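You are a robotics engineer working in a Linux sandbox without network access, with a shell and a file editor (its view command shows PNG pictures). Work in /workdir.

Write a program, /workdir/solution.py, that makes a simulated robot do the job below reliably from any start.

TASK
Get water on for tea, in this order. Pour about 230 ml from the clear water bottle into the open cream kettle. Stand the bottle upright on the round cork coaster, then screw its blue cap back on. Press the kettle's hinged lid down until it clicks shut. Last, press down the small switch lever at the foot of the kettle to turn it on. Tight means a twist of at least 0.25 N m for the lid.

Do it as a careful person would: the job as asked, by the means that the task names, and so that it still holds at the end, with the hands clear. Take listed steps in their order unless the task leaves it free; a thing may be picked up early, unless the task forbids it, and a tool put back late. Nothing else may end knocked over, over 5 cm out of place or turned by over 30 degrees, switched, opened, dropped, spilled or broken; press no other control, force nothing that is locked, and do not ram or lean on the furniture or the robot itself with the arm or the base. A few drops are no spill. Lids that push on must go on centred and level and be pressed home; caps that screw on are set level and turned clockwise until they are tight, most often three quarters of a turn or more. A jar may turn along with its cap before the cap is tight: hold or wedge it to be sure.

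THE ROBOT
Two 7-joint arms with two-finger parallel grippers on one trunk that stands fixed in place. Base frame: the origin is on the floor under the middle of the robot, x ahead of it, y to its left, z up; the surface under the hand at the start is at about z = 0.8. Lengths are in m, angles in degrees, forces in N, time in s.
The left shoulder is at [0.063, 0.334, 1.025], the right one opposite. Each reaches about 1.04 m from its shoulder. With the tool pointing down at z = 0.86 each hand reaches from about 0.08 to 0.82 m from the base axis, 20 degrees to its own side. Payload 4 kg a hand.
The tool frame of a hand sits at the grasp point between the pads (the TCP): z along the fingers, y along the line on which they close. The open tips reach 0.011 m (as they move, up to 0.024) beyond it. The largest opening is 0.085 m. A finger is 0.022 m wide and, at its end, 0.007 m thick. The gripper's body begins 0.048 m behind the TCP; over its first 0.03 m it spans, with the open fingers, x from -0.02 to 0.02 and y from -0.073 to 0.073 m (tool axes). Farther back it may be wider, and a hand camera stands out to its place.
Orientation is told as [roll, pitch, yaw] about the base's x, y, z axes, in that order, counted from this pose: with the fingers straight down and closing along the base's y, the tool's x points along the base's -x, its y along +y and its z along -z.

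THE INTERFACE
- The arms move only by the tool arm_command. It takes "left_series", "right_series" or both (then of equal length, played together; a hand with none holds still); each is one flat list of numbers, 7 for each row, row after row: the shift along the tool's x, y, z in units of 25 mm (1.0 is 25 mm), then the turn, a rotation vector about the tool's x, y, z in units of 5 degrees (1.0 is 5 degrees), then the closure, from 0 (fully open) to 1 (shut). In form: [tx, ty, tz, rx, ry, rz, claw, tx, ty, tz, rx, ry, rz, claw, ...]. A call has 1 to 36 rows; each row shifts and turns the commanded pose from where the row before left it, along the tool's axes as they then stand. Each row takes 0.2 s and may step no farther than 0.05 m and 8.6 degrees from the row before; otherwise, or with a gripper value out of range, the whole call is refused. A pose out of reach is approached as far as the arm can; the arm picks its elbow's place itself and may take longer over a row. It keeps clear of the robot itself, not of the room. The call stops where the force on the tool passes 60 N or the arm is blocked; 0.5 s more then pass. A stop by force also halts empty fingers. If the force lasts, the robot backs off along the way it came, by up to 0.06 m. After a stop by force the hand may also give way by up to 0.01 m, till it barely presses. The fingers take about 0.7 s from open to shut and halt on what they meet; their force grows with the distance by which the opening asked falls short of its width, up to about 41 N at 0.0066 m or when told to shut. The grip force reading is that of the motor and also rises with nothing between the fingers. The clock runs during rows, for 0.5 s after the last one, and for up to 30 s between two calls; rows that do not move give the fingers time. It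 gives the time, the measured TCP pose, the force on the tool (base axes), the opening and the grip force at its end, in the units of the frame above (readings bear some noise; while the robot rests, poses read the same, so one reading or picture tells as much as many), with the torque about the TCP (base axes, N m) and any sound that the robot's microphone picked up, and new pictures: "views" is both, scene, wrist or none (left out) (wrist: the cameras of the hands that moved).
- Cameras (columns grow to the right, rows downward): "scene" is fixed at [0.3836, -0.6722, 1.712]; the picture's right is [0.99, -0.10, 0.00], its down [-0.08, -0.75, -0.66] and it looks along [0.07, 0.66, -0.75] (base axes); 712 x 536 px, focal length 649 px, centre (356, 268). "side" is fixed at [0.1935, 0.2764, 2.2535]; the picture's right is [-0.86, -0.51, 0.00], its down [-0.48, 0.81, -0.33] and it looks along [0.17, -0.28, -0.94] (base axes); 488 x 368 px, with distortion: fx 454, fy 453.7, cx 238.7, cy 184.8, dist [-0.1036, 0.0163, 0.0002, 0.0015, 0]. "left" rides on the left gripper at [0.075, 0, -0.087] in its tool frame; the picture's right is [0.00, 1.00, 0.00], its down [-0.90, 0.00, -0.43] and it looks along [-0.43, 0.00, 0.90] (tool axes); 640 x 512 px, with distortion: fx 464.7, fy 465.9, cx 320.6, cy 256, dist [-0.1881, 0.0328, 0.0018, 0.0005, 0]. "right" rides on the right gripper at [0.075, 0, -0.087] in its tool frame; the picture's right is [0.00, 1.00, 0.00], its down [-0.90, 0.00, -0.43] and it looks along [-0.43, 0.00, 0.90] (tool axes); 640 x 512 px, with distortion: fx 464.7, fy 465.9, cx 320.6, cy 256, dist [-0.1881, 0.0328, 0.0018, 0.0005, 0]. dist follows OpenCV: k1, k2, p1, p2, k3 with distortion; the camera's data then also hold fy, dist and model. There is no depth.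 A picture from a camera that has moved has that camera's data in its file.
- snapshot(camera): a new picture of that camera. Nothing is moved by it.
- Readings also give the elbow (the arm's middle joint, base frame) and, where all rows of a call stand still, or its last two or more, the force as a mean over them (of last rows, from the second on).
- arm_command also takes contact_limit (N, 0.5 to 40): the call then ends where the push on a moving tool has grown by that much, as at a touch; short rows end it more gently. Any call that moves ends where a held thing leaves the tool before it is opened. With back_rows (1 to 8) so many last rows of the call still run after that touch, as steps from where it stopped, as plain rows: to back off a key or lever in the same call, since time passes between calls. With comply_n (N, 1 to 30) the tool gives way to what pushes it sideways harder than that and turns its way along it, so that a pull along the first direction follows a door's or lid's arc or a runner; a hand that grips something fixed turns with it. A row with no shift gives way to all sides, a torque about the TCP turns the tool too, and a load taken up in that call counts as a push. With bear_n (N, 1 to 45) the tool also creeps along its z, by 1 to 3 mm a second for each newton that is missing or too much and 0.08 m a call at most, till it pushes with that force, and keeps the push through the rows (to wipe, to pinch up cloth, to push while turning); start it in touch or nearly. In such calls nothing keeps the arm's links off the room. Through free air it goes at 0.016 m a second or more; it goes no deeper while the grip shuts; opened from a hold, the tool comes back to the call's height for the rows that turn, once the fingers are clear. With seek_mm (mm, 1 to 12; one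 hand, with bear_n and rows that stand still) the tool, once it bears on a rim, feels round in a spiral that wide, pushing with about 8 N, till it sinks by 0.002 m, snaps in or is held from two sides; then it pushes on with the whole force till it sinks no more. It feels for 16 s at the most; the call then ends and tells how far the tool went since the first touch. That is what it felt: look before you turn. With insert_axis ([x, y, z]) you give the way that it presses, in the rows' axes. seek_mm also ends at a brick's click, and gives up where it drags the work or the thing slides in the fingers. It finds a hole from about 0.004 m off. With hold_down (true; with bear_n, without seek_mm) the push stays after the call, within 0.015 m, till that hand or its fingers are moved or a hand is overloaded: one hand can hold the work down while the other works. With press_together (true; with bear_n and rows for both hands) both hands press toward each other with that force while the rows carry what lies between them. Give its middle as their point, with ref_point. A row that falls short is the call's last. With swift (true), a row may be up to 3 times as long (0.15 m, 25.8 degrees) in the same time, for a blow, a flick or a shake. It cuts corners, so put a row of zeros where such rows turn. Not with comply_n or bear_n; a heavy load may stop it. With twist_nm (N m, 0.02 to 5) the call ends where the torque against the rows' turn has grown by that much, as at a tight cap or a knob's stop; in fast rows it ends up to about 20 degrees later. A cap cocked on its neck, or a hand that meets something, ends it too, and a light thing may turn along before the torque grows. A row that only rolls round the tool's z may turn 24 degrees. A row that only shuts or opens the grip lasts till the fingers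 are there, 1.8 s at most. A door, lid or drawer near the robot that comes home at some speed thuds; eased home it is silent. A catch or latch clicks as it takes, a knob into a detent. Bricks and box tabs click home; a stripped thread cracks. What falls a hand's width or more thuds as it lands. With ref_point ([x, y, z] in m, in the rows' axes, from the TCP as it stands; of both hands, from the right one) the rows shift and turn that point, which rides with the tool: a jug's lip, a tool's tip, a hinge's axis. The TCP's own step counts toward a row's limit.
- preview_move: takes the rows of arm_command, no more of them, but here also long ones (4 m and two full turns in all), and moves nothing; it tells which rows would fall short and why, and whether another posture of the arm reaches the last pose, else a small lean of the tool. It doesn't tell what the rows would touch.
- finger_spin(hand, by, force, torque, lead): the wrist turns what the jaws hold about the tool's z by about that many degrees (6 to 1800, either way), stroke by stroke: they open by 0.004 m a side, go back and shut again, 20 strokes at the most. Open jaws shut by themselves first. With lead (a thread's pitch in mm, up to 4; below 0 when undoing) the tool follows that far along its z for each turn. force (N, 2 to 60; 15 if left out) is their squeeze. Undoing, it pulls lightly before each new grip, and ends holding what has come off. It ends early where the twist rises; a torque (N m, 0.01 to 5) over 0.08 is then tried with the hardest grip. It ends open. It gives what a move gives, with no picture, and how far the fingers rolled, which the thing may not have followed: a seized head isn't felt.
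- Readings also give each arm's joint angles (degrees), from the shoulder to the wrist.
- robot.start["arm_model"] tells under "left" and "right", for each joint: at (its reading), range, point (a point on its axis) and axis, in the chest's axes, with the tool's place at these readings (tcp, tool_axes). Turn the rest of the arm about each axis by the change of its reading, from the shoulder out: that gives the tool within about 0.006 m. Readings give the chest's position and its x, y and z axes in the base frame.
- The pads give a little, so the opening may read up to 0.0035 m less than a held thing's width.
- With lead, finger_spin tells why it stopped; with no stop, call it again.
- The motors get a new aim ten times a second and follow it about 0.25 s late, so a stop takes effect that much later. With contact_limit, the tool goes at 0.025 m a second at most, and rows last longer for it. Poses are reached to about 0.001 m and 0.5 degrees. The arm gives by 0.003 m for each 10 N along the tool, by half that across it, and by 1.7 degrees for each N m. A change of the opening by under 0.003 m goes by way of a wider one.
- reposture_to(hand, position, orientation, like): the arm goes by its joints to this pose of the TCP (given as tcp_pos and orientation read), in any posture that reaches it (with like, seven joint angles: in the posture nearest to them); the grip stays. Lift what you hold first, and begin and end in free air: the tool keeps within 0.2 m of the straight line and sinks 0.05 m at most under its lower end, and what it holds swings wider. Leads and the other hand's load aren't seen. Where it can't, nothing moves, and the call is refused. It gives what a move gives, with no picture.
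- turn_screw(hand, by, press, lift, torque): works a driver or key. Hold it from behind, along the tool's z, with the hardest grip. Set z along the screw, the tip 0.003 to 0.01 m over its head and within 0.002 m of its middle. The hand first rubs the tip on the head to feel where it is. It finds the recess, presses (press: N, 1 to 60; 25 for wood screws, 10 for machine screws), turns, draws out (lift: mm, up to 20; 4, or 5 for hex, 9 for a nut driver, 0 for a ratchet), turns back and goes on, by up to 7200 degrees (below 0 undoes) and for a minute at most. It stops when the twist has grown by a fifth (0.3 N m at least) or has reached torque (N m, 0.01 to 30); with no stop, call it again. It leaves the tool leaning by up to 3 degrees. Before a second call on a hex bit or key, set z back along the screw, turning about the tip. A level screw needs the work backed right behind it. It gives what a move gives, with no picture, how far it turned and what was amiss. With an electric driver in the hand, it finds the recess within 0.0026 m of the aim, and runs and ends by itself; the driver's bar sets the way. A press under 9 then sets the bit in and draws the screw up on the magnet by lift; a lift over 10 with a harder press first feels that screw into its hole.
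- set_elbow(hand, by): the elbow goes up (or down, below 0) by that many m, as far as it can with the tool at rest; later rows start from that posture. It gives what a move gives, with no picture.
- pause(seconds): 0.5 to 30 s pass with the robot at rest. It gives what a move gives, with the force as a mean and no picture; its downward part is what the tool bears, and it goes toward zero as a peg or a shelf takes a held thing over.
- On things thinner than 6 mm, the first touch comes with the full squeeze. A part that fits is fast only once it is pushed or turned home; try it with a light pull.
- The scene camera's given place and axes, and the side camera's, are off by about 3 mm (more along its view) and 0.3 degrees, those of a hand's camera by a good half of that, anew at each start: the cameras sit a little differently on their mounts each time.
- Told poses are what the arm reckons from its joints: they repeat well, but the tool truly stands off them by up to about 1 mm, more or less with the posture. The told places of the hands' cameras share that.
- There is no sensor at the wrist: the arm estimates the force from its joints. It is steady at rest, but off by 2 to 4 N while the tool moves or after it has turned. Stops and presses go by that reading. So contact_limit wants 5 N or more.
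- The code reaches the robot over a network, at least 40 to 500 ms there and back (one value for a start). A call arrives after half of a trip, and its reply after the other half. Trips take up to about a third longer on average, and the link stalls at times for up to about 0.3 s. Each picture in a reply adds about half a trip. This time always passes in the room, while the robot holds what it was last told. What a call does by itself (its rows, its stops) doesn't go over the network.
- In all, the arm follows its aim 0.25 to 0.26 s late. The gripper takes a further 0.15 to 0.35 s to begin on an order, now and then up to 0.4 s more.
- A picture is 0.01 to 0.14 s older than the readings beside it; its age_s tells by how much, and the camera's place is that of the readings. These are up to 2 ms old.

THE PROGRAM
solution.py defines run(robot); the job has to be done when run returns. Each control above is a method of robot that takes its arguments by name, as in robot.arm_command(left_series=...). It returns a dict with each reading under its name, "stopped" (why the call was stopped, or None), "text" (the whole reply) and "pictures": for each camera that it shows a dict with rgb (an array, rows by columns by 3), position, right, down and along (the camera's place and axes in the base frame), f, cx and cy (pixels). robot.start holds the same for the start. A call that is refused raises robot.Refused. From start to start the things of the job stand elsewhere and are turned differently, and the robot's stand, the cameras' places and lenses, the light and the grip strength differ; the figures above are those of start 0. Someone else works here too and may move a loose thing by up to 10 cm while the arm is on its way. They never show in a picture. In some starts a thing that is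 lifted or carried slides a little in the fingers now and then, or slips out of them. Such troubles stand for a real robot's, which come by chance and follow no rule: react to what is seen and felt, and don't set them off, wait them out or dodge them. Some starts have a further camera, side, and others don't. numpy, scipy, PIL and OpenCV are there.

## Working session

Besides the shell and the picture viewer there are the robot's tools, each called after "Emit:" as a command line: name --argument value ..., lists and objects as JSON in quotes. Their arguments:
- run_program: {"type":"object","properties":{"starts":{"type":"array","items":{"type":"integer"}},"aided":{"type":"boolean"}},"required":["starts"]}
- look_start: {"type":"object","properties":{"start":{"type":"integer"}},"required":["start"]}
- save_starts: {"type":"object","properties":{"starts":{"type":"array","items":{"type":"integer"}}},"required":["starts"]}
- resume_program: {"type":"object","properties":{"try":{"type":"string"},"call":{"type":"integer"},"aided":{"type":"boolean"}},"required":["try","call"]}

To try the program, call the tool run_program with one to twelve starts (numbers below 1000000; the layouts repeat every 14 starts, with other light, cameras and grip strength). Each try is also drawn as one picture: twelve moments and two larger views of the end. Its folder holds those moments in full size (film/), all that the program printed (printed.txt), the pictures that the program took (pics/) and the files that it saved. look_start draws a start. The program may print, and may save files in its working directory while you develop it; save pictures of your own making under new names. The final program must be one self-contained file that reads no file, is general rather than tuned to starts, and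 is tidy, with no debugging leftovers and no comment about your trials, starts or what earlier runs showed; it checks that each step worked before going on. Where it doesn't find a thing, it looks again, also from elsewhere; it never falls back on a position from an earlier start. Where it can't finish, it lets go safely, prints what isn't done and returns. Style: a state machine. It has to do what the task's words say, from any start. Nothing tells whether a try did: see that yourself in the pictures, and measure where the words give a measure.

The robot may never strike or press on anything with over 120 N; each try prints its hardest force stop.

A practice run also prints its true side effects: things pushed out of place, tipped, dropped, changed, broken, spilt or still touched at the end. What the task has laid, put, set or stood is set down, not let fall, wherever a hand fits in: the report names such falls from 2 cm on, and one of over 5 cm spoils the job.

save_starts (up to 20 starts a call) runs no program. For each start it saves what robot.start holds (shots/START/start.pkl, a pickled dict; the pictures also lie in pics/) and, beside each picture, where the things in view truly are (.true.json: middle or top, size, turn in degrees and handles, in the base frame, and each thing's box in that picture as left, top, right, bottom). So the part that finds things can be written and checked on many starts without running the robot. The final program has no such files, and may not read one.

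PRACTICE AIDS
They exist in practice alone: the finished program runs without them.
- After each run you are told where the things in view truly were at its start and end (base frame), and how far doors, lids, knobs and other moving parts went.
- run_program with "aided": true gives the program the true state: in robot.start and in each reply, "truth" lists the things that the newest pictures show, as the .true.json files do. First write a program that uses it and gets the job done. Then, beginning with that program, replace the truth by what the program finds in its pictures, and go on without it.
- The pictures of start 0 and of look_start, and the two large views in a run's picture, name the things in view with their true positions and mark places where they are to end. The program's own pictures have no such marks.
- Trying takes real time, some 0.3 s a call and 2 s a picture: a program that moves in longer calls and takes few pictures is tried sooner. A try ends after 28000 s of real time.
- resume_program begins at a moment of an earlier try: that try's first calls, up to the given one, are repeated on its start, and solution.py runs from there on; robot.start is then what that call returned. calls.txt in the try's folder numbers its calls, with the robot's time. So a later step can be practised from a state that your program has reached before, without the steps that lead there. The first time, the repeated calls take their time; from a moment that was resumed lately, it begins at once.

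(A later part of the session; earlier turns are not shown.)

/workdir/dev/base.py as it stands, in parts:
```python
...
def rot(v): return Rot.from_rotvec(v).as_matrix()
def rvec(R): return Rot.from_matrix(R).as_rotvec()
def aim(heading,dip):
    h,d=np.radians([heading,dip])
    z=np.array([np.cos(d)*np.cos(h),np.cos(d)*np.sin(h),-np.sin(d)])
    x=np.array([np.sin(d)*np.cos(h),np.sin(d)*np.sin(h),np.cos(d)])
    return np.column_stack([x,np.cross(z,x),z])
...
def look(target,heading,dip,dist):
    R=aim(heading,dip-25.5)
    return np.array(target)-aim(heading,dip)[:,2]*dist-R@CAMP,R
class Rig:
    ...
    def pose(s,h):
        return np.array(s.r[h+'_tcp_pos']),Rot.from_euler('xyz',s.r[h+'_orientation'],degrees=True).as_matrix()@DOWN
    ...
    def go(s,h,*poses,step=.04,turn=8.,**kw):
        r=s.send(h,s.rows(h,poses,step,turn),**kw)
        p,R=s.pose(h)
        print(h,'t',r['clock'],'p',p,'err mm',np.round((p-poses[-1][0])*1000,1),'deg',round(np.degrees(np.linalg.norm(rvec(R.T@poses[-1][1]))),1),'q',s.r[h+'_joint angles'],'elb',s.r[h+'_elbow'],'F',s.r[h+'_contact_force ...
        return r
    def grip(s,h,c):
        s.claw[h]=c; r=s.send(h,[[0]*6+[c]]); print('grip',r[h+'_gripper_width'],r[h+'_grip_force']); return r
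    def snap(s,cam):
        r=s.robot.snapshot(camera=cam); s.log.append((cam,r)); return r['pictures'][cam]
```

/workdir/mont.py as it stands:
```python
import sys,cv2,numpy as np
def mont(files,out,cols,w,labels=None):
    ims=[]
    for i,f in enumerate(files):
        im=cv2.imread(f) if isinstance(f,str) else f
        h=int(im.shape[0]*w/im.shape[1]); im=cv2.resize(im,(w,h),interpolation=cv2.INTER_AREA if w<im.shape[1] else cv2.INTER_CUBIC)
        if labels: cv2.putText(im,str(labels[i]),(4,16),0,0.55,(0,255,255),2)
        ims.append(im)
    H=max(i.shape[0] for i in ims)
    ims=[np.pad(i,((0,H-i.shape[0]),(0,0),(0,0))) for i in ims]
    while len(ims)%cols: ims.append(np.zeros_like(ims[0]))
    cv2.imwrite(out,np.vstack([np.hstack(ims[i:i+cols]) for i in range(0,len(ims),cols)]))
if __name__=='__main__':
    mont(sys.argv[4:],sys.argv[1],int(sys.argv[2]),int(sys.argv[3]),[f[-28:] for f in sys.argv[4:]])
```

View /workdir/v/a.png

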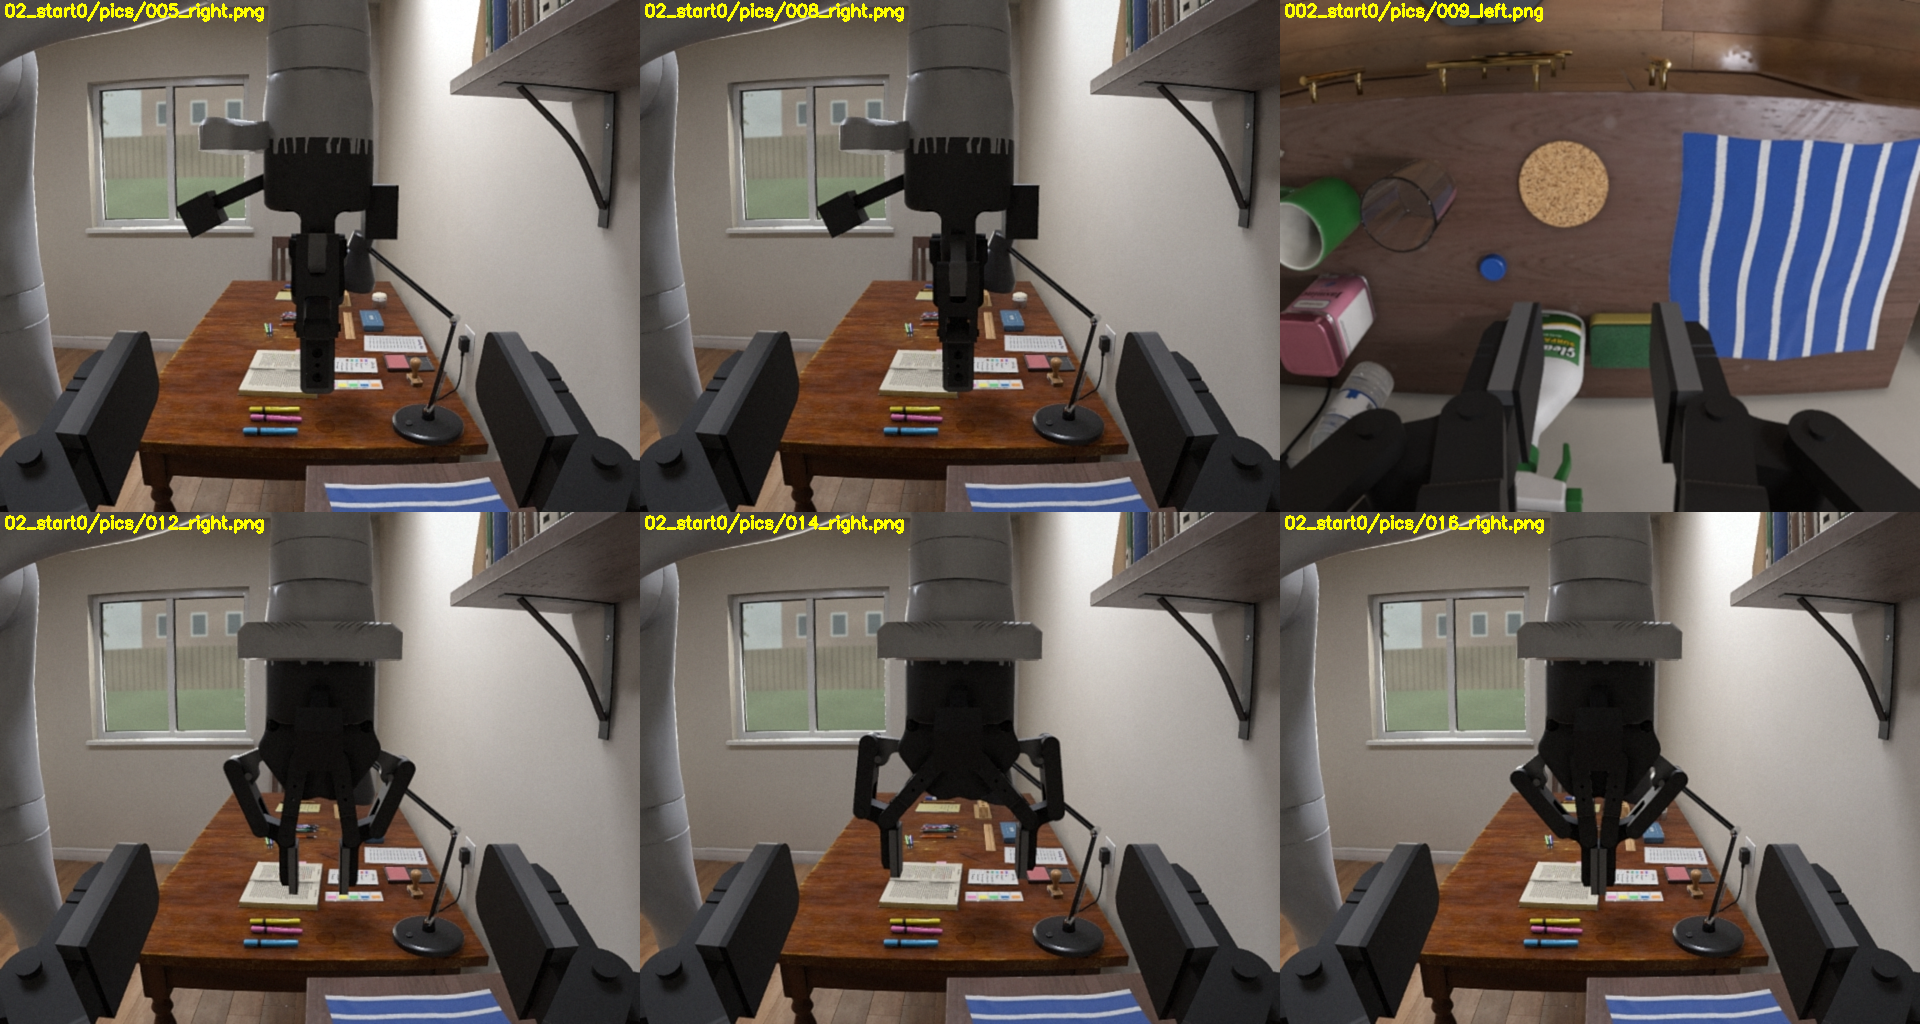

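View /workdir/v/b.png

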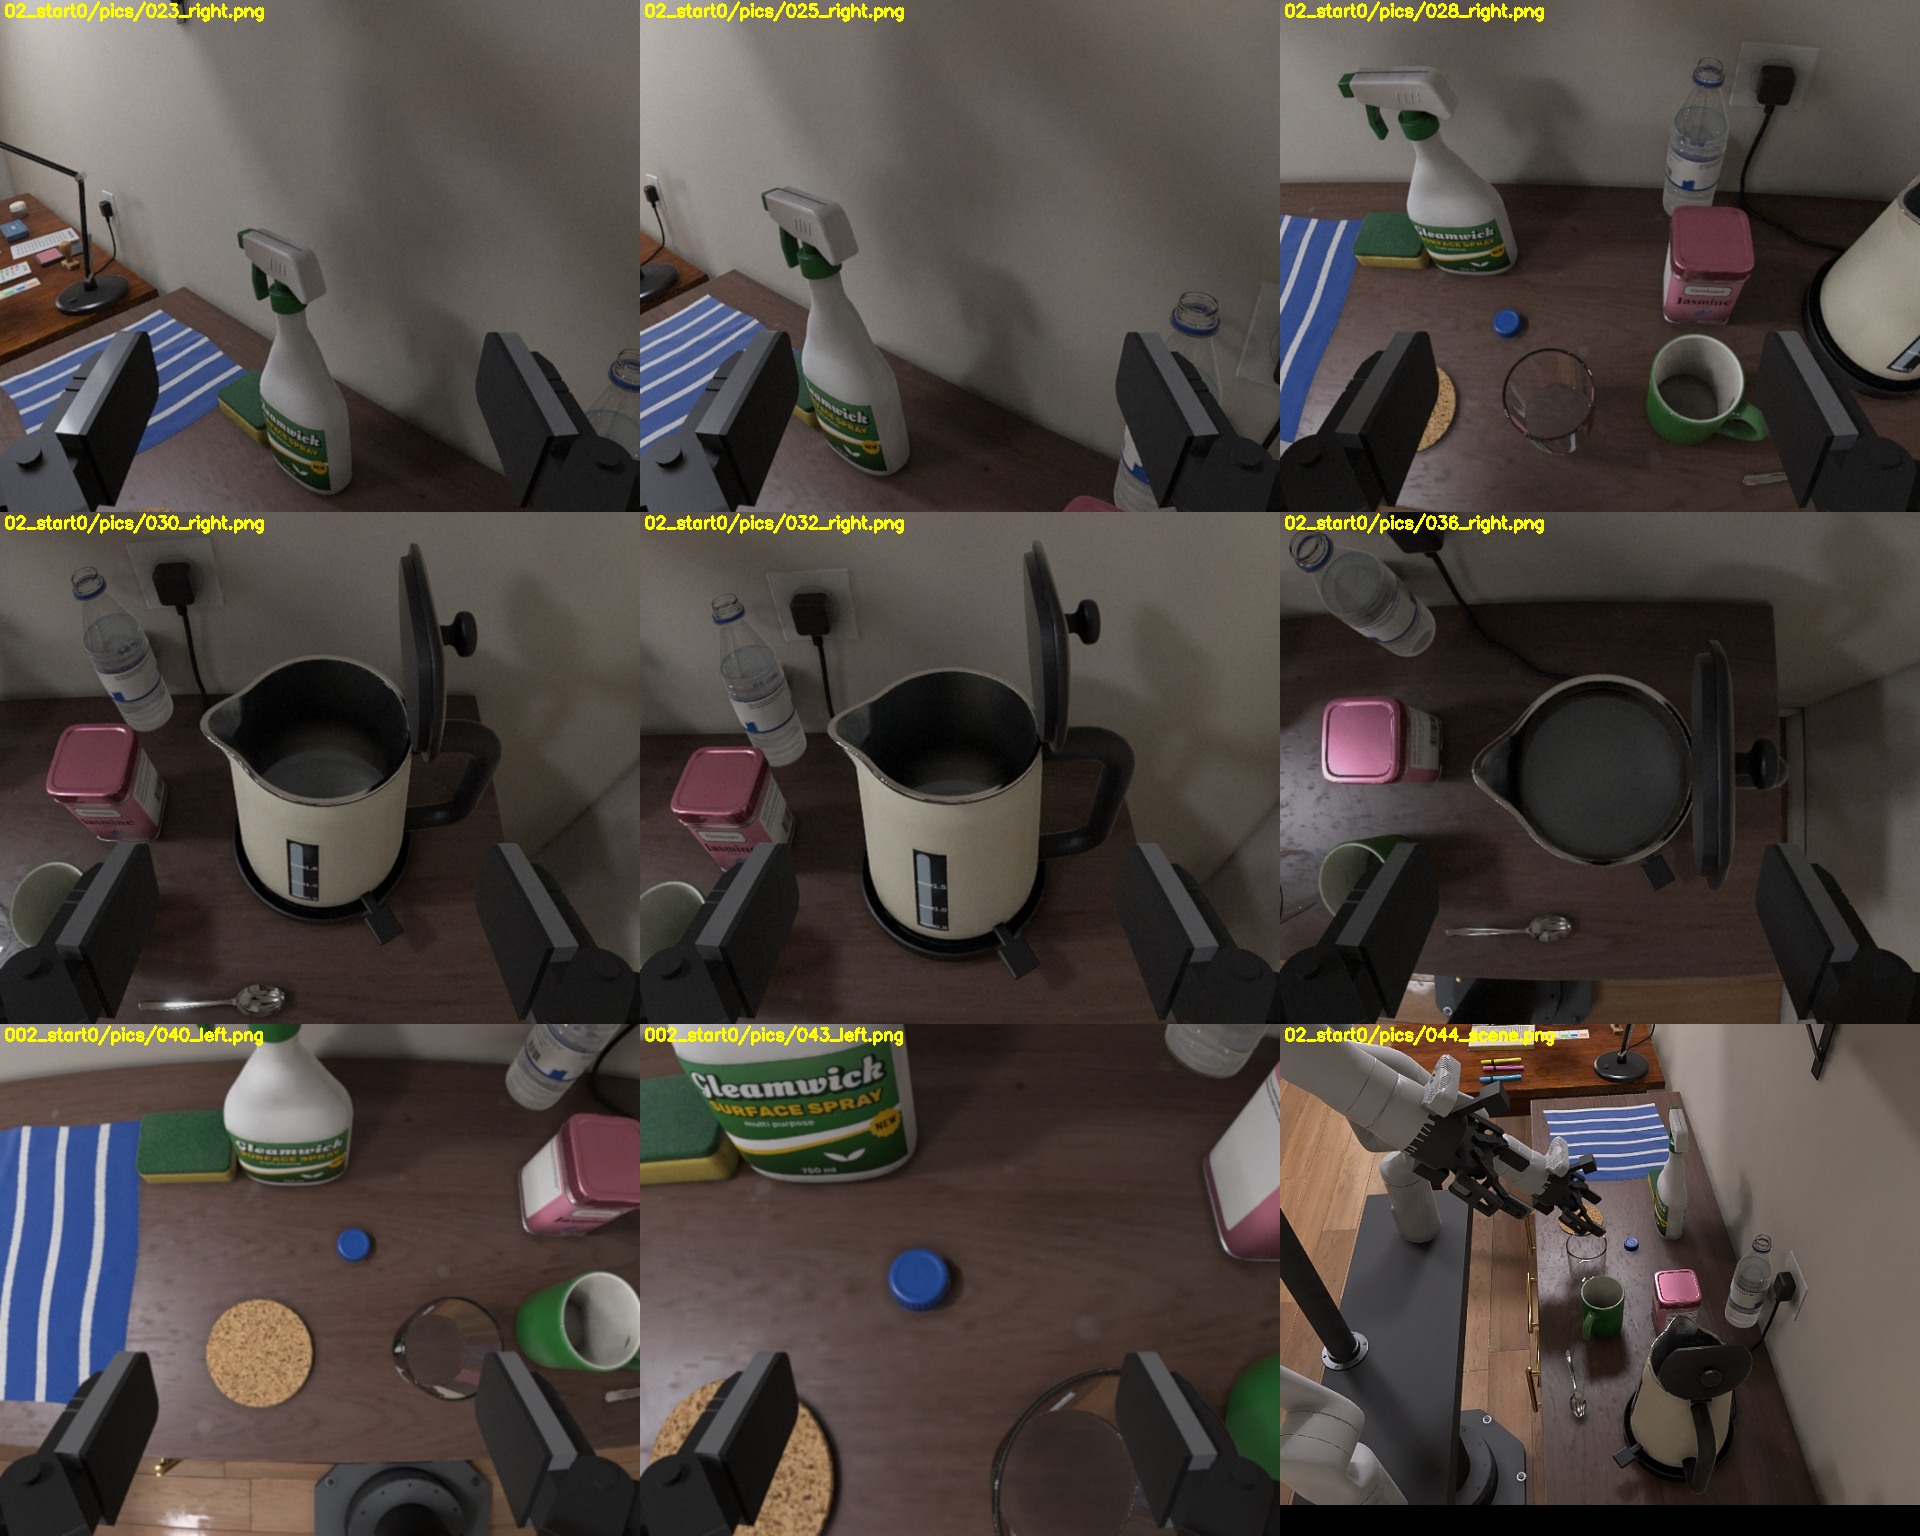

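```bash
cd /workdir; cat > dev/cam.py <<'E'
import json, numpy as np, cv2
class Cam:
    def __init__(s,d,rgb=None):
        s.p=np.array(d['position'],float); R=np.column_stack([d['right'],d['down'],d['along']]).astype(float)
        u,_,v=np.linalg.svd(R); s.R=u@v
        s.K=np.array([[d['f'],0,d['cx']],[0,d.get('fy',d['f']),d['cy']],[0,0,1.]]); s.dist=np.array(d.get('dist',[0]*5),float)
        s.rgb=d.get('rgb') if rgb is None else rgb
    def ray(s,uv):
        n=cv2.undistortPointsIter(np.array(uv,float).reshape(-1,1,2),s.K,s.dist,None,None,(3,30,1e-9)).reshape(-1,2)
        d=np.c_[n,np.ones(len(n))]@s.R.T
        return d/np.linalg.norm(d,axis=1)[:,None]
    def proj(s,P):
        c=(np.array(P,float).reshape(-1,3)-s.p)@s.R
        return cv2.projectPoints(c,np.zeros(3),np.zeros(3),s.K,s.dist)[0].reshape(-1,2)
    def plane(s,uv,val,ax=2):
        d=s.ray(uv); return s.p+d*((val-s.p[ax])/d[:,ax])[:,None]
def load(path,off=(0,0,0)):
    path=path.replace('.png','')
    c=Cam(json.load(open(path+'.json')),cv2.imread(path+'.png')[:,:,::-1].copy()); c.p-=off; return c
def tri(*obs):
    A=np.zeros((3,3)); b=np.zeros(3)
    for c,uv in obs:
        d=c.ray(uv)[0]; M=np.eye(3)-np.outer(d,d); A+=M; b+=M@c.p
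    P=np.linalg.solve(A,b); return P.round(4),[np.round(c.proj(P)[0]-uv,1) for c,uv in obs]
E
cd dev; python3 -c "
from cam import *
P='../runs/002_start0/pics/'
a,b,c=load(P+'030_right'),load(P+'032_right'),load(P+'036_right')
print('spout',tri((a,(202,210)),(b,(829-640,218)),(c,(1474-1280,258))))
print('switch corner',tri((a,(384,433)),(b,(1018-640,466)),(c,(1657-1280,380))))
for uv in [(384,433),(403,419),(366,410),(384,396)]: print(a.plane(uv,0.842))
for uv in [(1018-640,466),(1040-640,452),(998-640,442),(1019-640,426)]: print(b.plane(uv,0.842))
print('rim',c.plane([(1597-1280,165),(1597-1280,352),(1474-1280,258),(1692-1280,258)],1.012))
print('knob',tri((a,(476,122)),(b,(1099-640,108)),(c,(1776-1280,252))))
print('lidtop',tri((a,(414,33)),(b,(1038-640,30))))
print('table back',c.plane([(1600-1280,90),(1772-1280,92),(1783-1280,468)],0.8))
print('floor corner',c.plane([(1805-1280,196),(1805-1280,330)],0.0))
s1=load('../shots/1/pics/000_scene',(.1,.05,0)); s2=load('../shots/2/pics/000_scene',(0,.05,0)); s4=load('../shots/4/pics/000_scene',(.05,.05,0)); s10=load('../shots/10/pics/000_scene',(.1,.05,0));s15=load('../shots/15/pics/000_scene',(.1,.05,0))
k=712/640
print('shelf front right top',tri((s1,np.array((263,30))*k),(s2,np.array((918-640,52))*k),(s4,np.array((414,612-481))*k),(s10,np.array((1046-640,578-481))*k),(s15,np.array((1563-1280,982-962))*k)))
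print('shelf back right top',tri((s4,np.array((577,670-481))*k),(s10,np.array((1201-640,605-481))*k)))
print('bracket low',tri((s4,np.array((521,705-481))*k),(s10,np.array((1145-640,665-481))*k)))
d=load(P+'005_right'); print('shelf left', d.plane([(451,92),(451,78)],0.55,0), d.plane([(603,227)],0.77,0))
"
```

```text
spout (array([ 0.55  , -0.17  ,  1.0087]), [array([0. , 1.7]), array([ 0.3, -1.4]), array([-0.4, -0.4])])
switch corner (array([ 0.4338, -0.3059,  0.8404]), [array([-0.2, -0.3]), array([1. , 0.3]), array([-0.7,  0.1])])
[[ 0.43323538 -0.30581164  0.842     ]]
[[ 0.44524274 -0.32335791  0.842     ]]
[[ 0.45367652 -0.29061452  0.842     ]]
[[ 0.4661716  -0.30734893  0.842     ]]
[[ 0.43360383 -0.30490175  0.842     ]]
[[ 0.44480925 -0.32377531  0.842     ]]
[[ 0.45376685 -0.28935539  0.842     ]]
[[ 0.46737654 -0.30767359  0.842     ]]
rim [[ 0.60804574 -0.24891779  1.012     ]
 [ 0.49123459 -0.24865931  1.012     ]
 [ 0.54970076 -0.17119937  1.012     ]
 [ 0.54933682 -0.30820115  1.012     ]]
knob (array([ 0.5492, -0.3314,  1.0935]), [array([-0.1, -0.9]), array([0.2, 0.7]), array([-0.1,  0.2])])
lidtop (array([ 0.5901, -0.3   ,  1.118 ]), [array([ 0.9, -0.1]), array([-0.9,  0.1])])
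table back [[ 0.74466837 -0.2504066   0.8       ]
 [ 0.74716134 -0.44866631  0.8       ]
 [ 0.31775364 -0.45747084  0.8       ]]
floor corner [[ 0.7633198  -0.84898293  0.        ]
 [ 0.37332295 -0.84164001  0.        ]]
shelf front right top (array([ 0.5473, -0.0986,  1.4906]), [array([ 1.5, -2.9]), array([0.7, 2.3]), array([3.1, 2.3]), array([ 1. , -2.7]), array([0.9, 0.7])])
shelf back right top (array([ 0.7517, -0.0701,  1.4661]), [array([1.5, 1.1]), array([-1.5, -0.7])])
bracket low (array([0.7515, 0.0402, 1.2559]), [array([0.2, 0.2]), array([-0.2, -0.1])])
shelf left [[0.55       0.69829891 1.47311505]
 [0.55       0.6991701  1.49504414]] [[0.77       0.61339645 1.27653617]]
```

```bash
cd /workdir/dev; cat > kin.py <<'E'
class Chain:
    def __init__(s,start,h):
        m=start['arm_model'][h]; o=np.array(start['chest position'])
        s.at=np.radians(m['at']); s.lim=np.radians(m['range']); s.pt=np.array(m['point'])+o
        s.ax=np.array(m['axis']); s.ax/=np.linalg.norm(s.ax,axis=1)[:,None]
        s.tcp=np.array(m['tcp'])+o; s.R0=Rot.from_matrix(np.array(m['tool_axes']).T).as_matrix()
    def fk(s,q):
        R=np.eye(3); t=np.zeros(3); P=[];A=[]
        for pt,ax,T in zip(s.pt,s.ax,rot(s.ax*(q-s.at)[:,None])):
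            P.append(R@pt+t); A.append(R@ax); t=t+R@(pt-T@pt); R=R@T
        return R@s.tcp+t,R@s.R0,np.array(P),np.array(A)
    def ik(s,p,R,q,pull=.3,n=60):
        q=q.copy()
        for i in range(n):
            c,C,P,A=s.fk(q)
            e=np.r_[p-c,.3*rvec(R@C.T)]
            J=np.vstack([np.cross(A,c-P).T,.3*A.T])
            Ji=J.T@np.linalg.inv(J@J.T+1e-4*np.eye(6))
            g=np.zeros(7); g[2]=-pull*q[2]
            dq=Ji@e+(np.eye(7)-Ji@J)@g*(i<n-8)
            q=np.clip(q+dq*min(1,.25/max(1e-9,abs(dq).max())),*s.lim.T)
        c,C,P,A=s.fk(q)
        return q,np.linalg.norm(p-c)+.3*np.linalg.norm(rvec(R@C.T)),P
E
cat > t1.py <<'E'
exec(open('base.py').read()); exec(open('kin.py').read())
import json,glob
np.set_printoptions(suppress=True,linewidth=200)
def truth(s):
    th={}
    for f in glob.glob(f'../shots/{s}/pics/*.true.json'):
        for t in json.load(open(f))['things']: th[t['name']]=t
    return th
def show(n,ch,p,R,seed):
    q,e,P=ch.ik(np.array(p),R,np.radians(seed)); print('  ',n,np.degrees(q).round(0),'err %.3f'%e,'elb',P[3].round(2),'wr',P[5].round(2)); return np.degrees(q)
for s in (0,5,10,12):
    st=pickle.load(open(f'../shots/{s}/start.pkl','rb')); th=truth(s); Rr=Chain(st,'right'); L=Chain(st,'left')
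    b=np.array(th['water bottle']['centre']); b[2]=.935; c=np.array(th['coaster']['top']); k=np.array(th['kettle']['centre'])+[0,.034,0]; k[2]=1.04
    print(s)
    for psi in (-20,0,20,40):
        show(f'grasp {psi}',Rr,b,aim(psi,28),[30,20,0,120,0,-30,0])
    for psi in (20,40,60,80):
        show(f'place {psi}',Rr,c+[0,0,.135],aim(psi,28),[60,20,0,100,0,-30,0])
    for psi in (0,-20):
      for spin in (0,-20,20):
        for tilt in (0,55,85):
            R0=aim(psi+spin,28); T=rot(np.radians(tilt)*aim(psi,0)[:,2]); R=T@R0
            p=k+[0,0.01,0.02]-T@[0,0,.078]
            show(f'pour psi{psi} spin{spin} t{tilt}',Rr,p,R,[30,0,0,130,0,-30,-tilt])
E
python3 t1.py | head -130
```

```text
0
   grasp -20 [ 44.  51.   0.  82. -96. -53.  56.] err 0.000 elb [ 0.3  -0.11  1.29] wr [0.46 0.06 1.08]
   grasp 0 [ 38.  44.   0.  98. -64. -37.  38.] err 0.000 elb [ 0.29 -0.16  1.33] wr [ 0.44 -0.03  1.08]
   grasp 20 [ 27.  41.   0. 106. -12. -29.   8.] err 0.000 elb [ 0.31 -0.21  1.34] wr [ 0.46 -0.13  1.08]
   grasp 40 [ 15.  42.  -0. 103.  44. -32. -27.] err 0.000 elb [ 0.33 -0.26  1.34] wr [ 0.51 -0.21  1.08]
   place 20 [ 77.  45.   0.  93. -86. -48.  49.] err 0.000 elb [ 0.13 -0.04  1.32] wr [0.17 0.17 1.09]
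   place 40 [ 69.  40.   0. 107. -48. -35.  28.] err 0.000 elb [ 0.16 -0.08  1.35] wr [0.22 0.08 1.09]
   place 60 [ 57.  38.  -0. 111.   6. -31.  -3.] err 0.000 elb [ 0.21 -0.12  1.36] wr [0.29 0.02 1.09]
   place 80 [ 45.  41.  -0. 105.  58. -37. -33.] err 0.000 elb [ 0.26 -0.14  1.34] wr [ 0.38 -0.01  1.09]
   pour psi0 spin0 t0 [ 22.  18.   0. 143. -28. -45.  10.] err 0.000 elb [ 0.18 -0.29  1.42] wr [ 0.28 -0.24  1.13]
   pour psi0 spin0 t55 [  8.  24.  -0. 145.  15. -66. -61.] err 0.031 elb [ 0.23 -0.31  1.41] wr [ 0.29 -0.29  1.1 ]
   pour psi0 spin0 t85 [  5.  32.  -1. 145.  22. -89. -85.] err 0.051 elb [ 0.28 -0.32  1.38] wr [ 0.3  -0.31  1.07]
   pour psi0 spin-20 t0 [ 38.  23.  -0. 132. -73. -51.  27.] err 0.000 elb [ 0.19 -0.23  1.41] wr [ 0.29 -0.15  1.13]
   pour psi0 spin-20 t55 [ 20.  11.   0. 136. -12. -26. -56.] err 0.000 elb [ 0.13 -0.31  1.44] wr [ 0.29 -0.24  1.18]
   pour psi0 spin-20 t85 [   7.   12.    0.  140.   28.  -44. -109.] err 0.000 elb [ 0.15 -0.32  1.44] wr [ 0.29 -0.3   1.16]
   pour psi0 spin20 t0 [ -1.  18.   0. 143.  27. -45. -10.] err 0.000 elb [ 0.19 -0.34  1.42] wr [ 0.29 -0.33  1.13]
   pour psi0 spin20 t55 [ -5.  43.  -0. 145.  39. -96. -44.] err 0.019 elb [ 0.35 -0.36  1.33] wr [ 0.3  -0.35  1.02]
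   pour psi0 spin20 t85 [  -4.   56.   -9.  145.   35. -117.  -57.] err 0.015 elb [ 0.41 -0.36  1.26] wr [ 0.3  -0.32  0.97]
   pour psi-20 spin0 t0 [ 38.  23.  -0. 132. -73. -51.  27.] err 0.000 elb [ 0.19 -0.23  1.41] wr [ 0.29 -0.15  1.13]
   pour psi-20 spin0 t55 [ 31.  25.  -0. 142. -30. -63. -52.] err 0.000 elb [ 0.22 -0.24  1.4 ] wr [ 0.27 -0.2   1.1 ]
   pour psi-20 spin0 t85 [ 30.  32.   0. 145. -22. -85. -84.] err 0.000 elb [ 0.26 -0.22  1.38] wr [ 0.27 -0.21  1.07]
   pour psi-20 spin-20 t0 [  43.   30.   -0.  116. -101.  -63.   38.] err 0.000 elb [ 0.22 -0.19  1.39] wr [ 0.34 -0.06  1.13]
   pour psi-20 spin-20 t55 [ 35.  16.   0. 127. -69. -37. -24.] err 0.000 elb [ 0.16 -0.27  1.43] wr [ 0.31 -0.15  1.17]
   pour psi-20 spin-20 t85 [ 28.  14.   0. 136. -28. -43. -81.] err 0.000 elb [ 0.15 -0.29  1.43] wr [ 0.29 -0.21  1.16]
   pour psi-20 spin20 t0 [ 22.  18.   0. 143. -28. -45.  10.] err 0.000 elb [ 0.18 -0.29  1.42] wr [ 0.28 -0.24  1.13]
   pour psi-20 spin20 t55 [  19.   43.   -1.  145.   -6. -101.  -51.] err 0.043 elb [ 0.34 -0.24  1.33] wr [ 0.29 -0.25  1.02]
   pour psi-20 spin20 t85 [  30.   54.    6.  144.  -19. -117.  -86.] err 0.032 elb [ 0.36 -0.16  1.27] wr [ 0.28 -0.22  0.97]
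5
   grasp -20 [  50.   94.    4.    2. -127.  -82.  115.] err 0.295 elb [ 0.33 -0.01  1.  ] wr [0.53 0.23 0.96]
   grasp 0 [  47.   67.    0.   43. -110.  -43.   90.] err 0.000 elb [ 0.33 -0.05  1.19] wr [0.53 0.17 1.08]
   grasp 20 [ 54.  62.  34.  62. -20.   3. -14.] err 0.000 elb [ 0.28 -0.03  1.22] wr [0.55 0.07 1.08]
   grasp 40 [ 25.  59. -13.  64.  31.  -4. -17.] err 0.000 elb [ 0.39 -0.18  1.24] wr [ 0.59 -0.01  1.08]
   place 20 [  67.   67.    0.   41. -111.  -44.   92.] err 0.000 elb [0.22 0.03 1.19] wr [0.33 0.3  1.09]
   place 40 [ 75.  62.  34.  62. -10.   4. -24.] err 0.000 elb [0.16 0.03 1.22] wr [0.37 0.22 1.09]
   place 60 [ 46.  58. -12.  63.  34.  -3. -22.] err 0.000 elb [ 0.31 -0.08  1.25] wr [0.45 0.16 1.09]
   place 80 [ 44.  63.  -0.  52. 104. -33. -87.] err 0.000 elb [ 0.33 -0.08  1.22] wr [0.54 0.13 1.09]
   pour psi0 spin0 t0 [ 31.  29.   0. 119. -49. -37.  27.] err 0.000 elb [ 0.24 -0.23  1.39] wr [ 0.38 -0.14  1.13]
   pour psi0 spin0 t55 [ 23.  31.   0. 125.   1. -50. -59.] err 0.000 elb [ 0.26 -0.25  1.39] wr [ 0.38 -0.2   1.1 ]
   pour psi0 spin0 t85 [ 21.  36.   0. 127.   7. -70. -88.] err 0.000 elb [ 0.29 -0.25  1.37] wr [ 0.38 -0.21  1.07]
   pour psi0 spin-20 t0 [ 40.  35.   0. 106. -87. -50.  45.] err 0.000 elb [ 0.25 -0.18  1.37] wr [ 0.39 -0.05  1.13]
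   pour psi0 spin-20 t55 [ 29.  24.   0. 114. -39. -20. -34.] err 0.000 elb [ 0.21 -0.25  1.41] wr [ 0.39 -0.14  1.18]
   pour psi0 spin-20 t85 [  21.   24.    0.  119.   12.  -33. -102.] err 0.000 elb [ 0.22 -0.27  1.41] wr [ 0.39 -0.2   1.16]
   pour psi0 spin20 t0 [ 16.  27.   0. 123.   7. -32.  -4.] err 0.000 elb [ 0.24 -0.28  1.4 ] wr [ 0.39 -0.23  1.13]
   pour psi0 spin20 t55 [ 13.  43.   0. 127.  21. -79. -54.] err 0.000 elb [ 0.34 -0.27  1.33] wr [ 0.39 -0.25  1.02]
   pour psi0 spin20 t85 [  19.   52.    0.  124.   12. -101.  -77.] err 0.000 elb [ 0.37 -0.23  1.29] wr [ 0.39 -0.22  0.97]
   pour psi-20 spin0 t0 [ 40.  35.   0. 106. -87. -50.  45.] err 0.000 elb [ 0.25 -0.18  1.37] wr [ 0.39 -0.05  1.13]
   pour psi-20 spin0 t55 [ 36.  34.   0. 117. -42. -51. -38.] err 0.000 elb [ 0.25 -0.19  1.37] wr [ 0.37 -0.1   1.1 ]
   pour psi-20 spin0 t85 [ 35.  38.   0. 119. -30. -68. -75.] err 0.000 elb [ 0.28 -0.18  1.36] wr [ 0.37 -0.11  1.07]
   pour psi-20 spin-20 t0 [  44.   43.    0.   87. -109.  -68.   55.] err 0.000 elb [ 0.27 -0.13  1.33] wr [0.44 0.04 1.13]
   pour psi-20 spin-20 t55 [ 38.  30.   0. 102. -86. -37.  -5.] err 0.000 elb [ 0.23 -0.2   1.39] wr [ 0.41 -0.05  1.18]
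   pour psi-20 spin-20 t85 [ 34.  27.   0. 112. -44. -36. -66.] err 0.000 elb [ 0.22 -0.23  1.4 ] wr [ 0.39 -0.11  1.16]
   pour psi-20 spin20 t0 [ 31.  29.   0. 119. -49. -37.  27.] err 0.000 elb [ 0.24 -0.23  1.39] wr [ 0.38 -0.14  1.13]
   pour psi-20 spin20 t55 [ 29.  44.   0. 124. -16. -77. -47.] err 0.000 elb [ 0.32 -0.19  1.33] wr [ 0.37 -0.15  1.02]
   pour psi-20 spin20 t85 [ 32.  52.   0. 118. -21. -96. -72.] err 0.000 elb [ 0.34 -0.16  1.28] wr [ 0.38 -0.12  0.97]
10
   grasp -20 [  49.   96.    5.    2. -129.  -84.  119.] err 0.378 elb [ 0.34 -0.02  0.98] wr [0.54 0.22 0.94]
   grasp 0 [  47.   70.    0.   36. -114.  -44.   95.] err 0.000 elb [ 0.34 -0.05  1.17] wr [0.54 0.18 1.08]
   grasp 20 [ 53.  63.  32.  58.   2.   5. -34.] err 0.000 elb [ 0.29 -0.03  1.21] wr [0.56 0.08 1.08]
   grasp 40 [ 25.  61. -15.  60.  22.  -1.  -7.] err 0.000 elb [ 0.4  -0.18  1.23] wr [0.6  0.   1.08]
   place 20 [  65.   62.    0.   54. -104.  -40.   83.] err 0.000 elb [0.22 0.   1.22] wr [0.34 0.26 1.09]
   place 40 [ 60.  55.   6.  69. -71. -13.  58.] err 0.000 elb [ 0.24 -0.03  1.26] wr [0.39 0.18 1.09]
   place 60 [ 46.  55.  -5.  70.  55. -10. -45.] err 0.000 elb [ 0.3  -0.09  1.27] wr [0.46 0.12 1.09]
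   place 80 [ 40.  60.  -0.  58. 100. -35. -81.] err 0.000 elb [ 0.34 -0.1   1.23] wr [0.55 0.09 1.09]
   pour psi0 spin0 t0 [ 24.  27.   0. 123. -37. -36.  20.] err 0.000 elb [ 0.24 -0.26  1.4 ] wr [ 0.38 -0.19  1.13]
   pour psi0 spin0 t55 [ 15.  30.   0. 128.  11. -53. -62.] err 0.000 elb [ 0.26 -0.28  1.39] wr [ 0.38 -0.25  1.1 ]
   pour psi0 spin0 t85 [ 13.  35.   0. 130.  16. -73. -90.] err 0.000 elb [ 0.3  -0.28  1.37] wr [ 0.38 -0.26  1.07]
   pour psi0 spin-20 t0 [ 35.  32.   0. 112. -79. -47.  41.] err 0.000 elb [ 0.25 -0.21  1.38] wr [ 0.39 -0.1   1.13]
   pour psi0 spin-20 t55 [ 22.  22.   0. 118. -21. -20. -48.] err 0.000 elb [ 0.21 -0.27  1.41] wr [ 0.39 -0.19  1.18]
   pour psi0 spin-20 t85 [  13.   22.    0.  122.   24.  -36. -110.] err 0.000 elb [ 0.22 -0.3   1.41] wr [ 0.39 -0.25  1.16]
   pour psi0 spin20 t0 [  8.  26.   0. 125.  20. -34. -11.] err 0.000 elb [ 0.24 -0.31  1.4 ] wr [ 0.39 -0.28  1.13]
   pour psi0 spin20 t55 [  5.  43.   0. 128.  29. -81. -55.] err 0.000 elb [ 0.35 -0.31  1.33] wr [ 0.39 -0.3   1.02]
   pour psi0 spin20 t85 [  11.   51.    0.  127.   20. -103.  -76.] err 0.000 elb [ 0.38 -0.27  1.29] wr [ 0.39 -0.27  0.97]
   pour psi-20 spin0 t0 [ 35.  32.   0. 112. -79. -47.  41.] err 0.000 elb [ 0.25 -0.21  1.38] wr [ 0.39 -0.1   1.13]
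   pour psi-20 spin0 t55 [ 30.  32.   0. 122. -33. -52. -44.] err 0.000 elb [ 0.26 -0.22  1.38] wr [ 0.37 -0.15  1.1 ]
   pour psi-20 spin0 t85 [ 29.  37.   0. 124. -22. -70. -79.] err 0.000 elb [ 0.28 -0.21  1.36] wr [ 0.37 -0.16  1.07]
   pour psi-20 spin-20 t0 [  40.   40.    0.   95. -104.  -64.   51.] err 0.000 elb [ 0.27 -0.16  1.35] wr [ 0.44 -0.01  1.13]
   pour psi-20 spin-20 t55 [ 33.  27.   0. 108. -78. -33. -10.] err 0.000 elb [ 0.23 -0.23  1.4 ] wr [ 0.41 -0.1   1.18]
   pour psi-20 spin-20 t85 [ 27.  25.   0. 117. -33. -35. -74.] err 0.000 elb [ 0.22 -0.25  1.41] wr [ 0.39 -0.16  1.16]
   pour psi-20 spin20 t0 [ 24.  27.   0. 123. -37. -36.  20.] err 0.000 elb [ 0.24 -0.26  1.4 ] wr [ 0.38 -0.19  1.13]
   pour psi-20 spin20 t55 [ 22.  43.   0. 128.  -8. -80. -49.] err 0.000 elb [ 0.33 -0.23  1.33] wr [ 0.37 -0.2   1.02]
   pour psi-20 spin20 t85 [  26.   52.    0.  123.  -15. -100.  -74.] err 0.000 elb [ 0.36 -0.19  1.29] wr [ 0.38 -0.17  0.97]
12
   grasp -20 [  65.   69.    0.   38. -116.  -78.   77.] err 0.000 elb [0.23 0.02 1.17] wr [0.35 0.3  1.08]
   grasp 0 [  63.   56.    0.   70. -101.  -53.   65.] err 0.000 elb [ 0.22 -0.02  1.26] wr [0.34 0.21 1.08]
   grasp 20 [ 56.  48.   0.  88. -70. -34.  48.] err 0.000 elb [ 0.24 -0.07  1.31] wr [0.35 0.11 1.08]
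   grasp 40 [ 46.  45.   0.  96. -15. -23.  10.] err 0.000 elb [ 0.27 -0.12  1.32] wr [0.4  0.03 1.08]
   place 20 [  80.   60.    0.   57. -105.  -52.   75.] err 0.000 elb [0.13 0.03 1.23] wr [0.17 0.3  1.09]
   place 40 [ 74.  52.   0.  77. -78. -30.  59.] err 0.000 elb [ 0.16 -0.01  1.28] wr [0.22 0.22 1.09]
   place 60 [ 65.  49.   0.  85. -14. -16.  11.] err 0.000 elb [ 0.2  -0.05  1.3 ] wr [0.29 0.16 1.09]
   place 80 [ 55.  50.  -0.  81.  66. -24. -51.] err 0.000 elb [ 0.25 -0.07  1.29] wr [0.38 0.13 1.09]
   pour psi0 spin0 t0 [ 41.  22.  -0. 134. -54. -46.  22.] err 0.000 elb [ 0.18 -0.23  1.41] wr [ 0.28 -0.14  1.13]
   pour psi0 spin0 t55 [ 32.  26.  -0. 141.  -9. -61. -56.] err 0.000 elb [ 0.22 -0.24  1.4 ] wr [ 0.28 -0.2   1.1 ]
   pour psi0 spin0 t85 [ 29.  33.   0. 143.  -1. -84. -85.] err 0.000 elb [ 0.26 -0.22  1.38] wr [ 0.28 -0.21  1.07]
   pour psi0 spin-20 t0 [ 50.  29.  -0. 120. -90. -56.  37.] err 0.000 elb [ 0.19 -0.18  1.39] wr [ 0.29 -0.05  1.13]
   pour psi0 spin-20 t55 [ 39.  16.   0. 128. -47. -29. -34.] err 0.000 elb [ 0.15 -0.26  1.43] wr [ 0.29 -0.14  1.18]
   pour psi0 spin-20 t85 [ 29.  15.  -0. 135.  -2. -40. -94.] err 0.000 elb [ 0.16 -0.28  1.43] wr [ 0.29 -0.2   1.16]
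   pour psi0 spin20 t0 [ 22.  20.   0. 140.  -3. -41.   1.] err 0.000 elb [ 0.19 -0.28  1.42] wr [ 0.29 -0.23  1.13]
   pour psi0 spin20 t55 [ 19.  43.   0. 144.  15. -96. -49.] err 0.000 elb [ 0.33 -0.24  1.33] wr [ 0.29 -0.25  1.02]
   pour psi0 spin20 t85 [  25.   53.   -1.  141.    6. -117.  -74.] err 0.022 elb [ 0.37 -0.19  1.28] wr [ 0.29 -0.22  0.97]
   pour psi-20 spin0 t0 [ 50.  29.  -0. 120. -90. -56.  37.] err 0.000 elb [ 0.19 -0.18  1.39] wr [ 0.29 -0.05  1.13]
   pour psi-20 spin0 t55 [ 47.  29.  -0. 130. -50. -60. -42.] err 0.000 elb [ 0.2  -0.18  1.39] wr [ 0.27 -0.1   1.1 ]
   pour psi-20 spin0 t85 [ 46.  34.  -0. 133. -39. -78. -78.] err 0.000 elb [ 0.23 -0.16  1.37] wr [ 0.27 -0.11  1.07]
   pour psi-20 spin-20 t0 [  52.   37.   -0.  102. -111.  -71.   45.] err 0.000 elb [ 0.22 -0.13  1.36] wr [0.34 0.04 1.13]
   pour psi-20 spin-20 t55 [ 48.  23.  -0. 116. -86. -44. -14.] err 0.000 elb [ 0.17 -0.21  1.41] wr [ 0.31 -0.05  1.18]
   pour psi-20 spin-20 t85 [ 44.  20.  -0. 126. -51. -45. -68.] err 0.000 elb [ 0.17 -0.23  1.42] wr [ 0.29 -0.11  1.16]
   pour psi-20 spin20 t0 [ 41.  22.  -0. 134. -54. -46.  22.] err 0.000 elb [ 0.18 -0.23  1.41] wr [ 0.28 -0.14  1.13]
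   pour psi-20 spin20 t55 [ 39.  42.  -0. 139. -26. -90. -51.] err 0.000 elb [ 0.28 -0.15  1.34] wr [ 0.27 -0.15  1.02]
   pour psi-20 spin20 t85 [  43.   52.   -0.  133.  -33. -109.  -78.] err 0.000 elb [ 0.31 -0.11  1.29] wr [ 0.28 -0.12  0.97]
```

```bash
cd /workdir; cat >> dev/base.py <<'E'
def T(robot_or_r,name,pred=lambda t:True):
    for t in robot_or_r['truth']:
        if t['name']==name and pred(t): return t
def brief(t): return t and {k:v for k,v in t.items() if k not in('name','handles','box')}
E
cat > dev/e2.py <<'E'
def run(robot):
    g=Rig(robot)
    b=np.array(T(robot.start,'water bottle')['centre']); k=np.array([.55,-.25,1.012])
    g.go('left',([.35,.30,1.22],aim(270,90)),([.40,.45,1.25],aim(300,80)))
    p,_=g.pose('right')
    g.go('right',(p,aim(90,90)),(p,aim(25,90)))
    G=aim(10,30); t=np.array([b[0],b[1],.935])
    g.go('right',(t-.13*G[:,2]+[0,0,.08],aim(20,45)))
    g.snap('right')
    g.go('right',(t-.12*aim(10,0)[:,2]+[0,0,.03],G)); g.snap('right')
    g.go('right',(t-.06*aim(10,0)[:,2],G),step=.02); g.snap('right')
    g.go('right',(t,G),step=.01); g.snap('right')
    g.grip('right',1); g.snap('right')
    print(robot.pause(seconds=1)['right_contact_force'])
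    g.go('right',(t+[-.01,0,.05],G),(t+[-.02,0,.17],G),step=.02); g.snap('right')
    r=robot.pause(seconds=1); print(r['right_contact_force'],r['right_wrist_torque'])
    print(brief(T(robot.snapshot(camera='scene'),'water bottle')))
    g.go('right',([.56,-.03,1.13],aim(-10,30)),step=.02); g.snap('right')
    g.go('left',look([.56,-.03,1.10],-80,25,.27)); g.snap('left')
    print(brief(T(robot.snapshot(camera='scene'),'water bottle')))
E
cat dev/base.py dev/e2.py > solution.py
```

```text
(no output)
```

Emit:
run_program --starts '[0]' --aided true

```text
start 0: the program ran to its end; ended at 38 s after 22 calls; force stops 0; side effects: water is still touched; picture: runs/003_start0/film.png
truly, at the start (base frame, m): water bottle middle [0.716, -0.034, 0.906], turned 76.0 degrees; kettle middle [0.55, -0.284, 0.914], turned -90.0 degrees; coaster top [0.428, 0.259, 0.806], turned 88.0 degrees; kettle lid middle [0.55, -0.305, 1.072], turned to 82.0 degrees (shut 0.0, open 82.0); kettle switch middle [0.453, -0.308, 0.838], turned to 0.0 degrees (shut 0.0, open 14.0); lid middle [0.58, -0.04, 0.907], turned -90.0 degrees; mug middle [0.44, -0.04, 0.847], turned -120.0 degrees; tumbler middle [0.43, 0.1, 0.846], turned -90.0 degrees; teaspoon middle [0.385, -0.15, 0.807], turned -85.0 degrees; tea tin middle [0.58, -0.04, 0.856], turned -90.0 degrees; spray bottle middle [0.62, 0.23, 0.935], turned -90.0 degrees
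truly, at the end (base frame, m): water bottle middle [0.561, -0.03, 1.102], turned 56.0 degrees; kettle middle [0.55, -0.284, 0.914], turned -90.0 degrees; coaster top [0.428, 0.259, 0.806], turned 88.0 degrees; kettle lid middle [0.55, -0.305, 1.072], turned to 82.0 degrees (shut 0.0, open 82.0); kettle switch middle [0.453, -0.308, 0.838], turned to 0.0 degrees (shut 0.0, open 14.0); lid middle [0.58, -0.04, 0.907], turned -90.0 degrees; kettle base plug middle [0.745, -0.11, 0.98], turned -90.0 degrees; spray bottle middle [0.62, 0.23, 0.935], turned -90.0 degrees; tea tin middle [0.58, -0.04, 0.856], turned -90.0 degrees; mug middle [0.44, -0.04, 0.847], turned -120.0 degrees; tumbler middle [0.43, 0.1, 0.846], turned -90.0 degrees; lid middle [0.53, 0.17, 0.806], turned -90.0 degrees; kettle base cord middle [0.702, -0.145, 0.838]; coaster middle [0.428, 0.259, 0.803], turned 88.0 degrees; kettle base middle [0.55, -0.252, 0.811], turned -90.0 degrees; teaspoon middle [0.385, -0.15, 0.807], turned -85.0 degrees
truly, parts that move: kettle lid turns from 0 (shut) to 82 (open) degrees: 82 at the start, 82 to 82 on the way, 82 at the end; kettle switch turns from 0 (shut) to 14 (open) degrees: 0 at the start, 0 to 0 on the way, 0 at the end
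left t 4.9 p [0.3999 0.4494 1.2496] err mm [-0.1 -0.6 -0.4] deg 0.2 q [-3.0, 8.6, 32.9, 61.4, -15.9, 111.7, 89.8] elb [0.1262, 0.34, 1.4399] F [2.4, -5.3, -8.7]
right t 10.2 p [ 0.3251 -0.1893  1.2214] err mm [-0.1 -0.4  0.1] deg 0.3 q [31.5, -0.7, 3.7, 74.9, 0.0, 105.4, -2.7] elb [0.0592, -0.3371, 1.4459] F [-0.4, 1.6, 0.0]
right t 12.9 p [ 0.6042 -0.0535  1.0788] err mm [-0.9  0.  -1.2] deg 0.7 q [38.1, 15.1, 9.5, 99.7, 12.5, 22.0, -19.9] elb [0.151, -0.2661, 1.4309] F [1.3, 3.2, -0.2]
right t 15.3 p [ 0.5991 -0.0544  0.9649] err mm [ 1.3  0.4 -0.1] deg 0.4 q [78.7, 39.4, 56.7, 123.3, 3.2, -22.9, -39.8] elb [0.1209, -0.0661, 1.3461] F [1.5, 3.8, 1.3]
right t 17.4 p [ 0.6568 -0.0451  0.9345] err mm [-0.1 -0.7 -0.5] deg 0.2 q [68.1, 45.3, 49.2, 114.3, 5.0, -22.8, -41.8] elb [0.1799, -0.052, 1.3171] F [1.3, 4.5, 1.0]
right t 20.2 p [ 0.7155 -0.0329  0.9355] err mm [-0.5  1.1  0.5] deg 0.4 q [59.8, 47.5, 43.7, 103.3, 8.2, -17.9, -42.3] elb [0.224, -0.0633, 1.3061] F [0.7, 3.4, 2.5]
grip 0.0601 40.1
[2.1, 3.2, 5.0]
right t 27.8 p [ 0.6961 -0.0335  1.103 ] err mm [ 0.1  0.5 -2. ] deg 0.5 q [63.4, 28.3, 44.0, 95.2, 12.5, 6.5, -35.4] elb [0.1569, -0.1508, 1.3928] F [1.4, 4.7, -4.2]
[2.3, 3.6, -3.6] [-0.44, 0.5, -0.74]
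{'centre': [0.697, -0.033, 1.074], 'size': [0.064, 0.064, 0.213], 'yaw': 76.0, 'tilt': 1, 'foot_top_z': [0.967, 1.181]}
right t 32.9 p [ 0.5599 -0.0296  1.1312] err mm [-0.1  0.4  1.2] deg 0.2 q [104.9, 36.6, 80.5, 98.8, 14.0, 30.2, -61.3] elb [0.0049, -0.08, 1.3591] F [2.5, 3.7, -2.8]
left t 36.5 p [0.5343 0.1254 1.1398] err mm [ 1.6  0.7 -0.1] deg 0.2 q [-2.2, 33.4, 16.3, 107.3, -91.5, 100.9, 140.1] elb [0.293, 0.345, 1.3752] F [1.8, -6.6, -2.5]
{'centre': [0.561, -0.03, 1.102], 'size': [0.064, 0.064, 0.213], 'yaw': 56.0, 'tilt': 0, 'foot_top_z': [0.995, 1.208]}
```

```bash
cd /workdir; P=runs/003_start0/pics; python3 mont.py v/a.png 3 640 $(ls $P/0[0-9][1-9]_*.png $P/0[1-9]0_*.png | sort | grep -v scene); ls $P/*.png | tr '\n' ' '
```

```text
runs/003_start0/pics/000_left.png runs/003_start0/pics/000_right.png runs/003_start0/pics/000_scene.png runs/003_start0/pics/000_side.png runs/003_start0/pics/005_right.png runs/003_start0/pics/008_right.png runs/003_start0/pics/010_right.png runs/003_start0/pics/012_right.png runs/003_start0/pics/015_right.png runs/003_start0/pics/019_right.png runs/003_start0/pics/021_scene.png runs/003_start0/pics/023_right.png runs/003_start0/pics/026_left.png runs/003_start0/pics/027_scene.png 
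```

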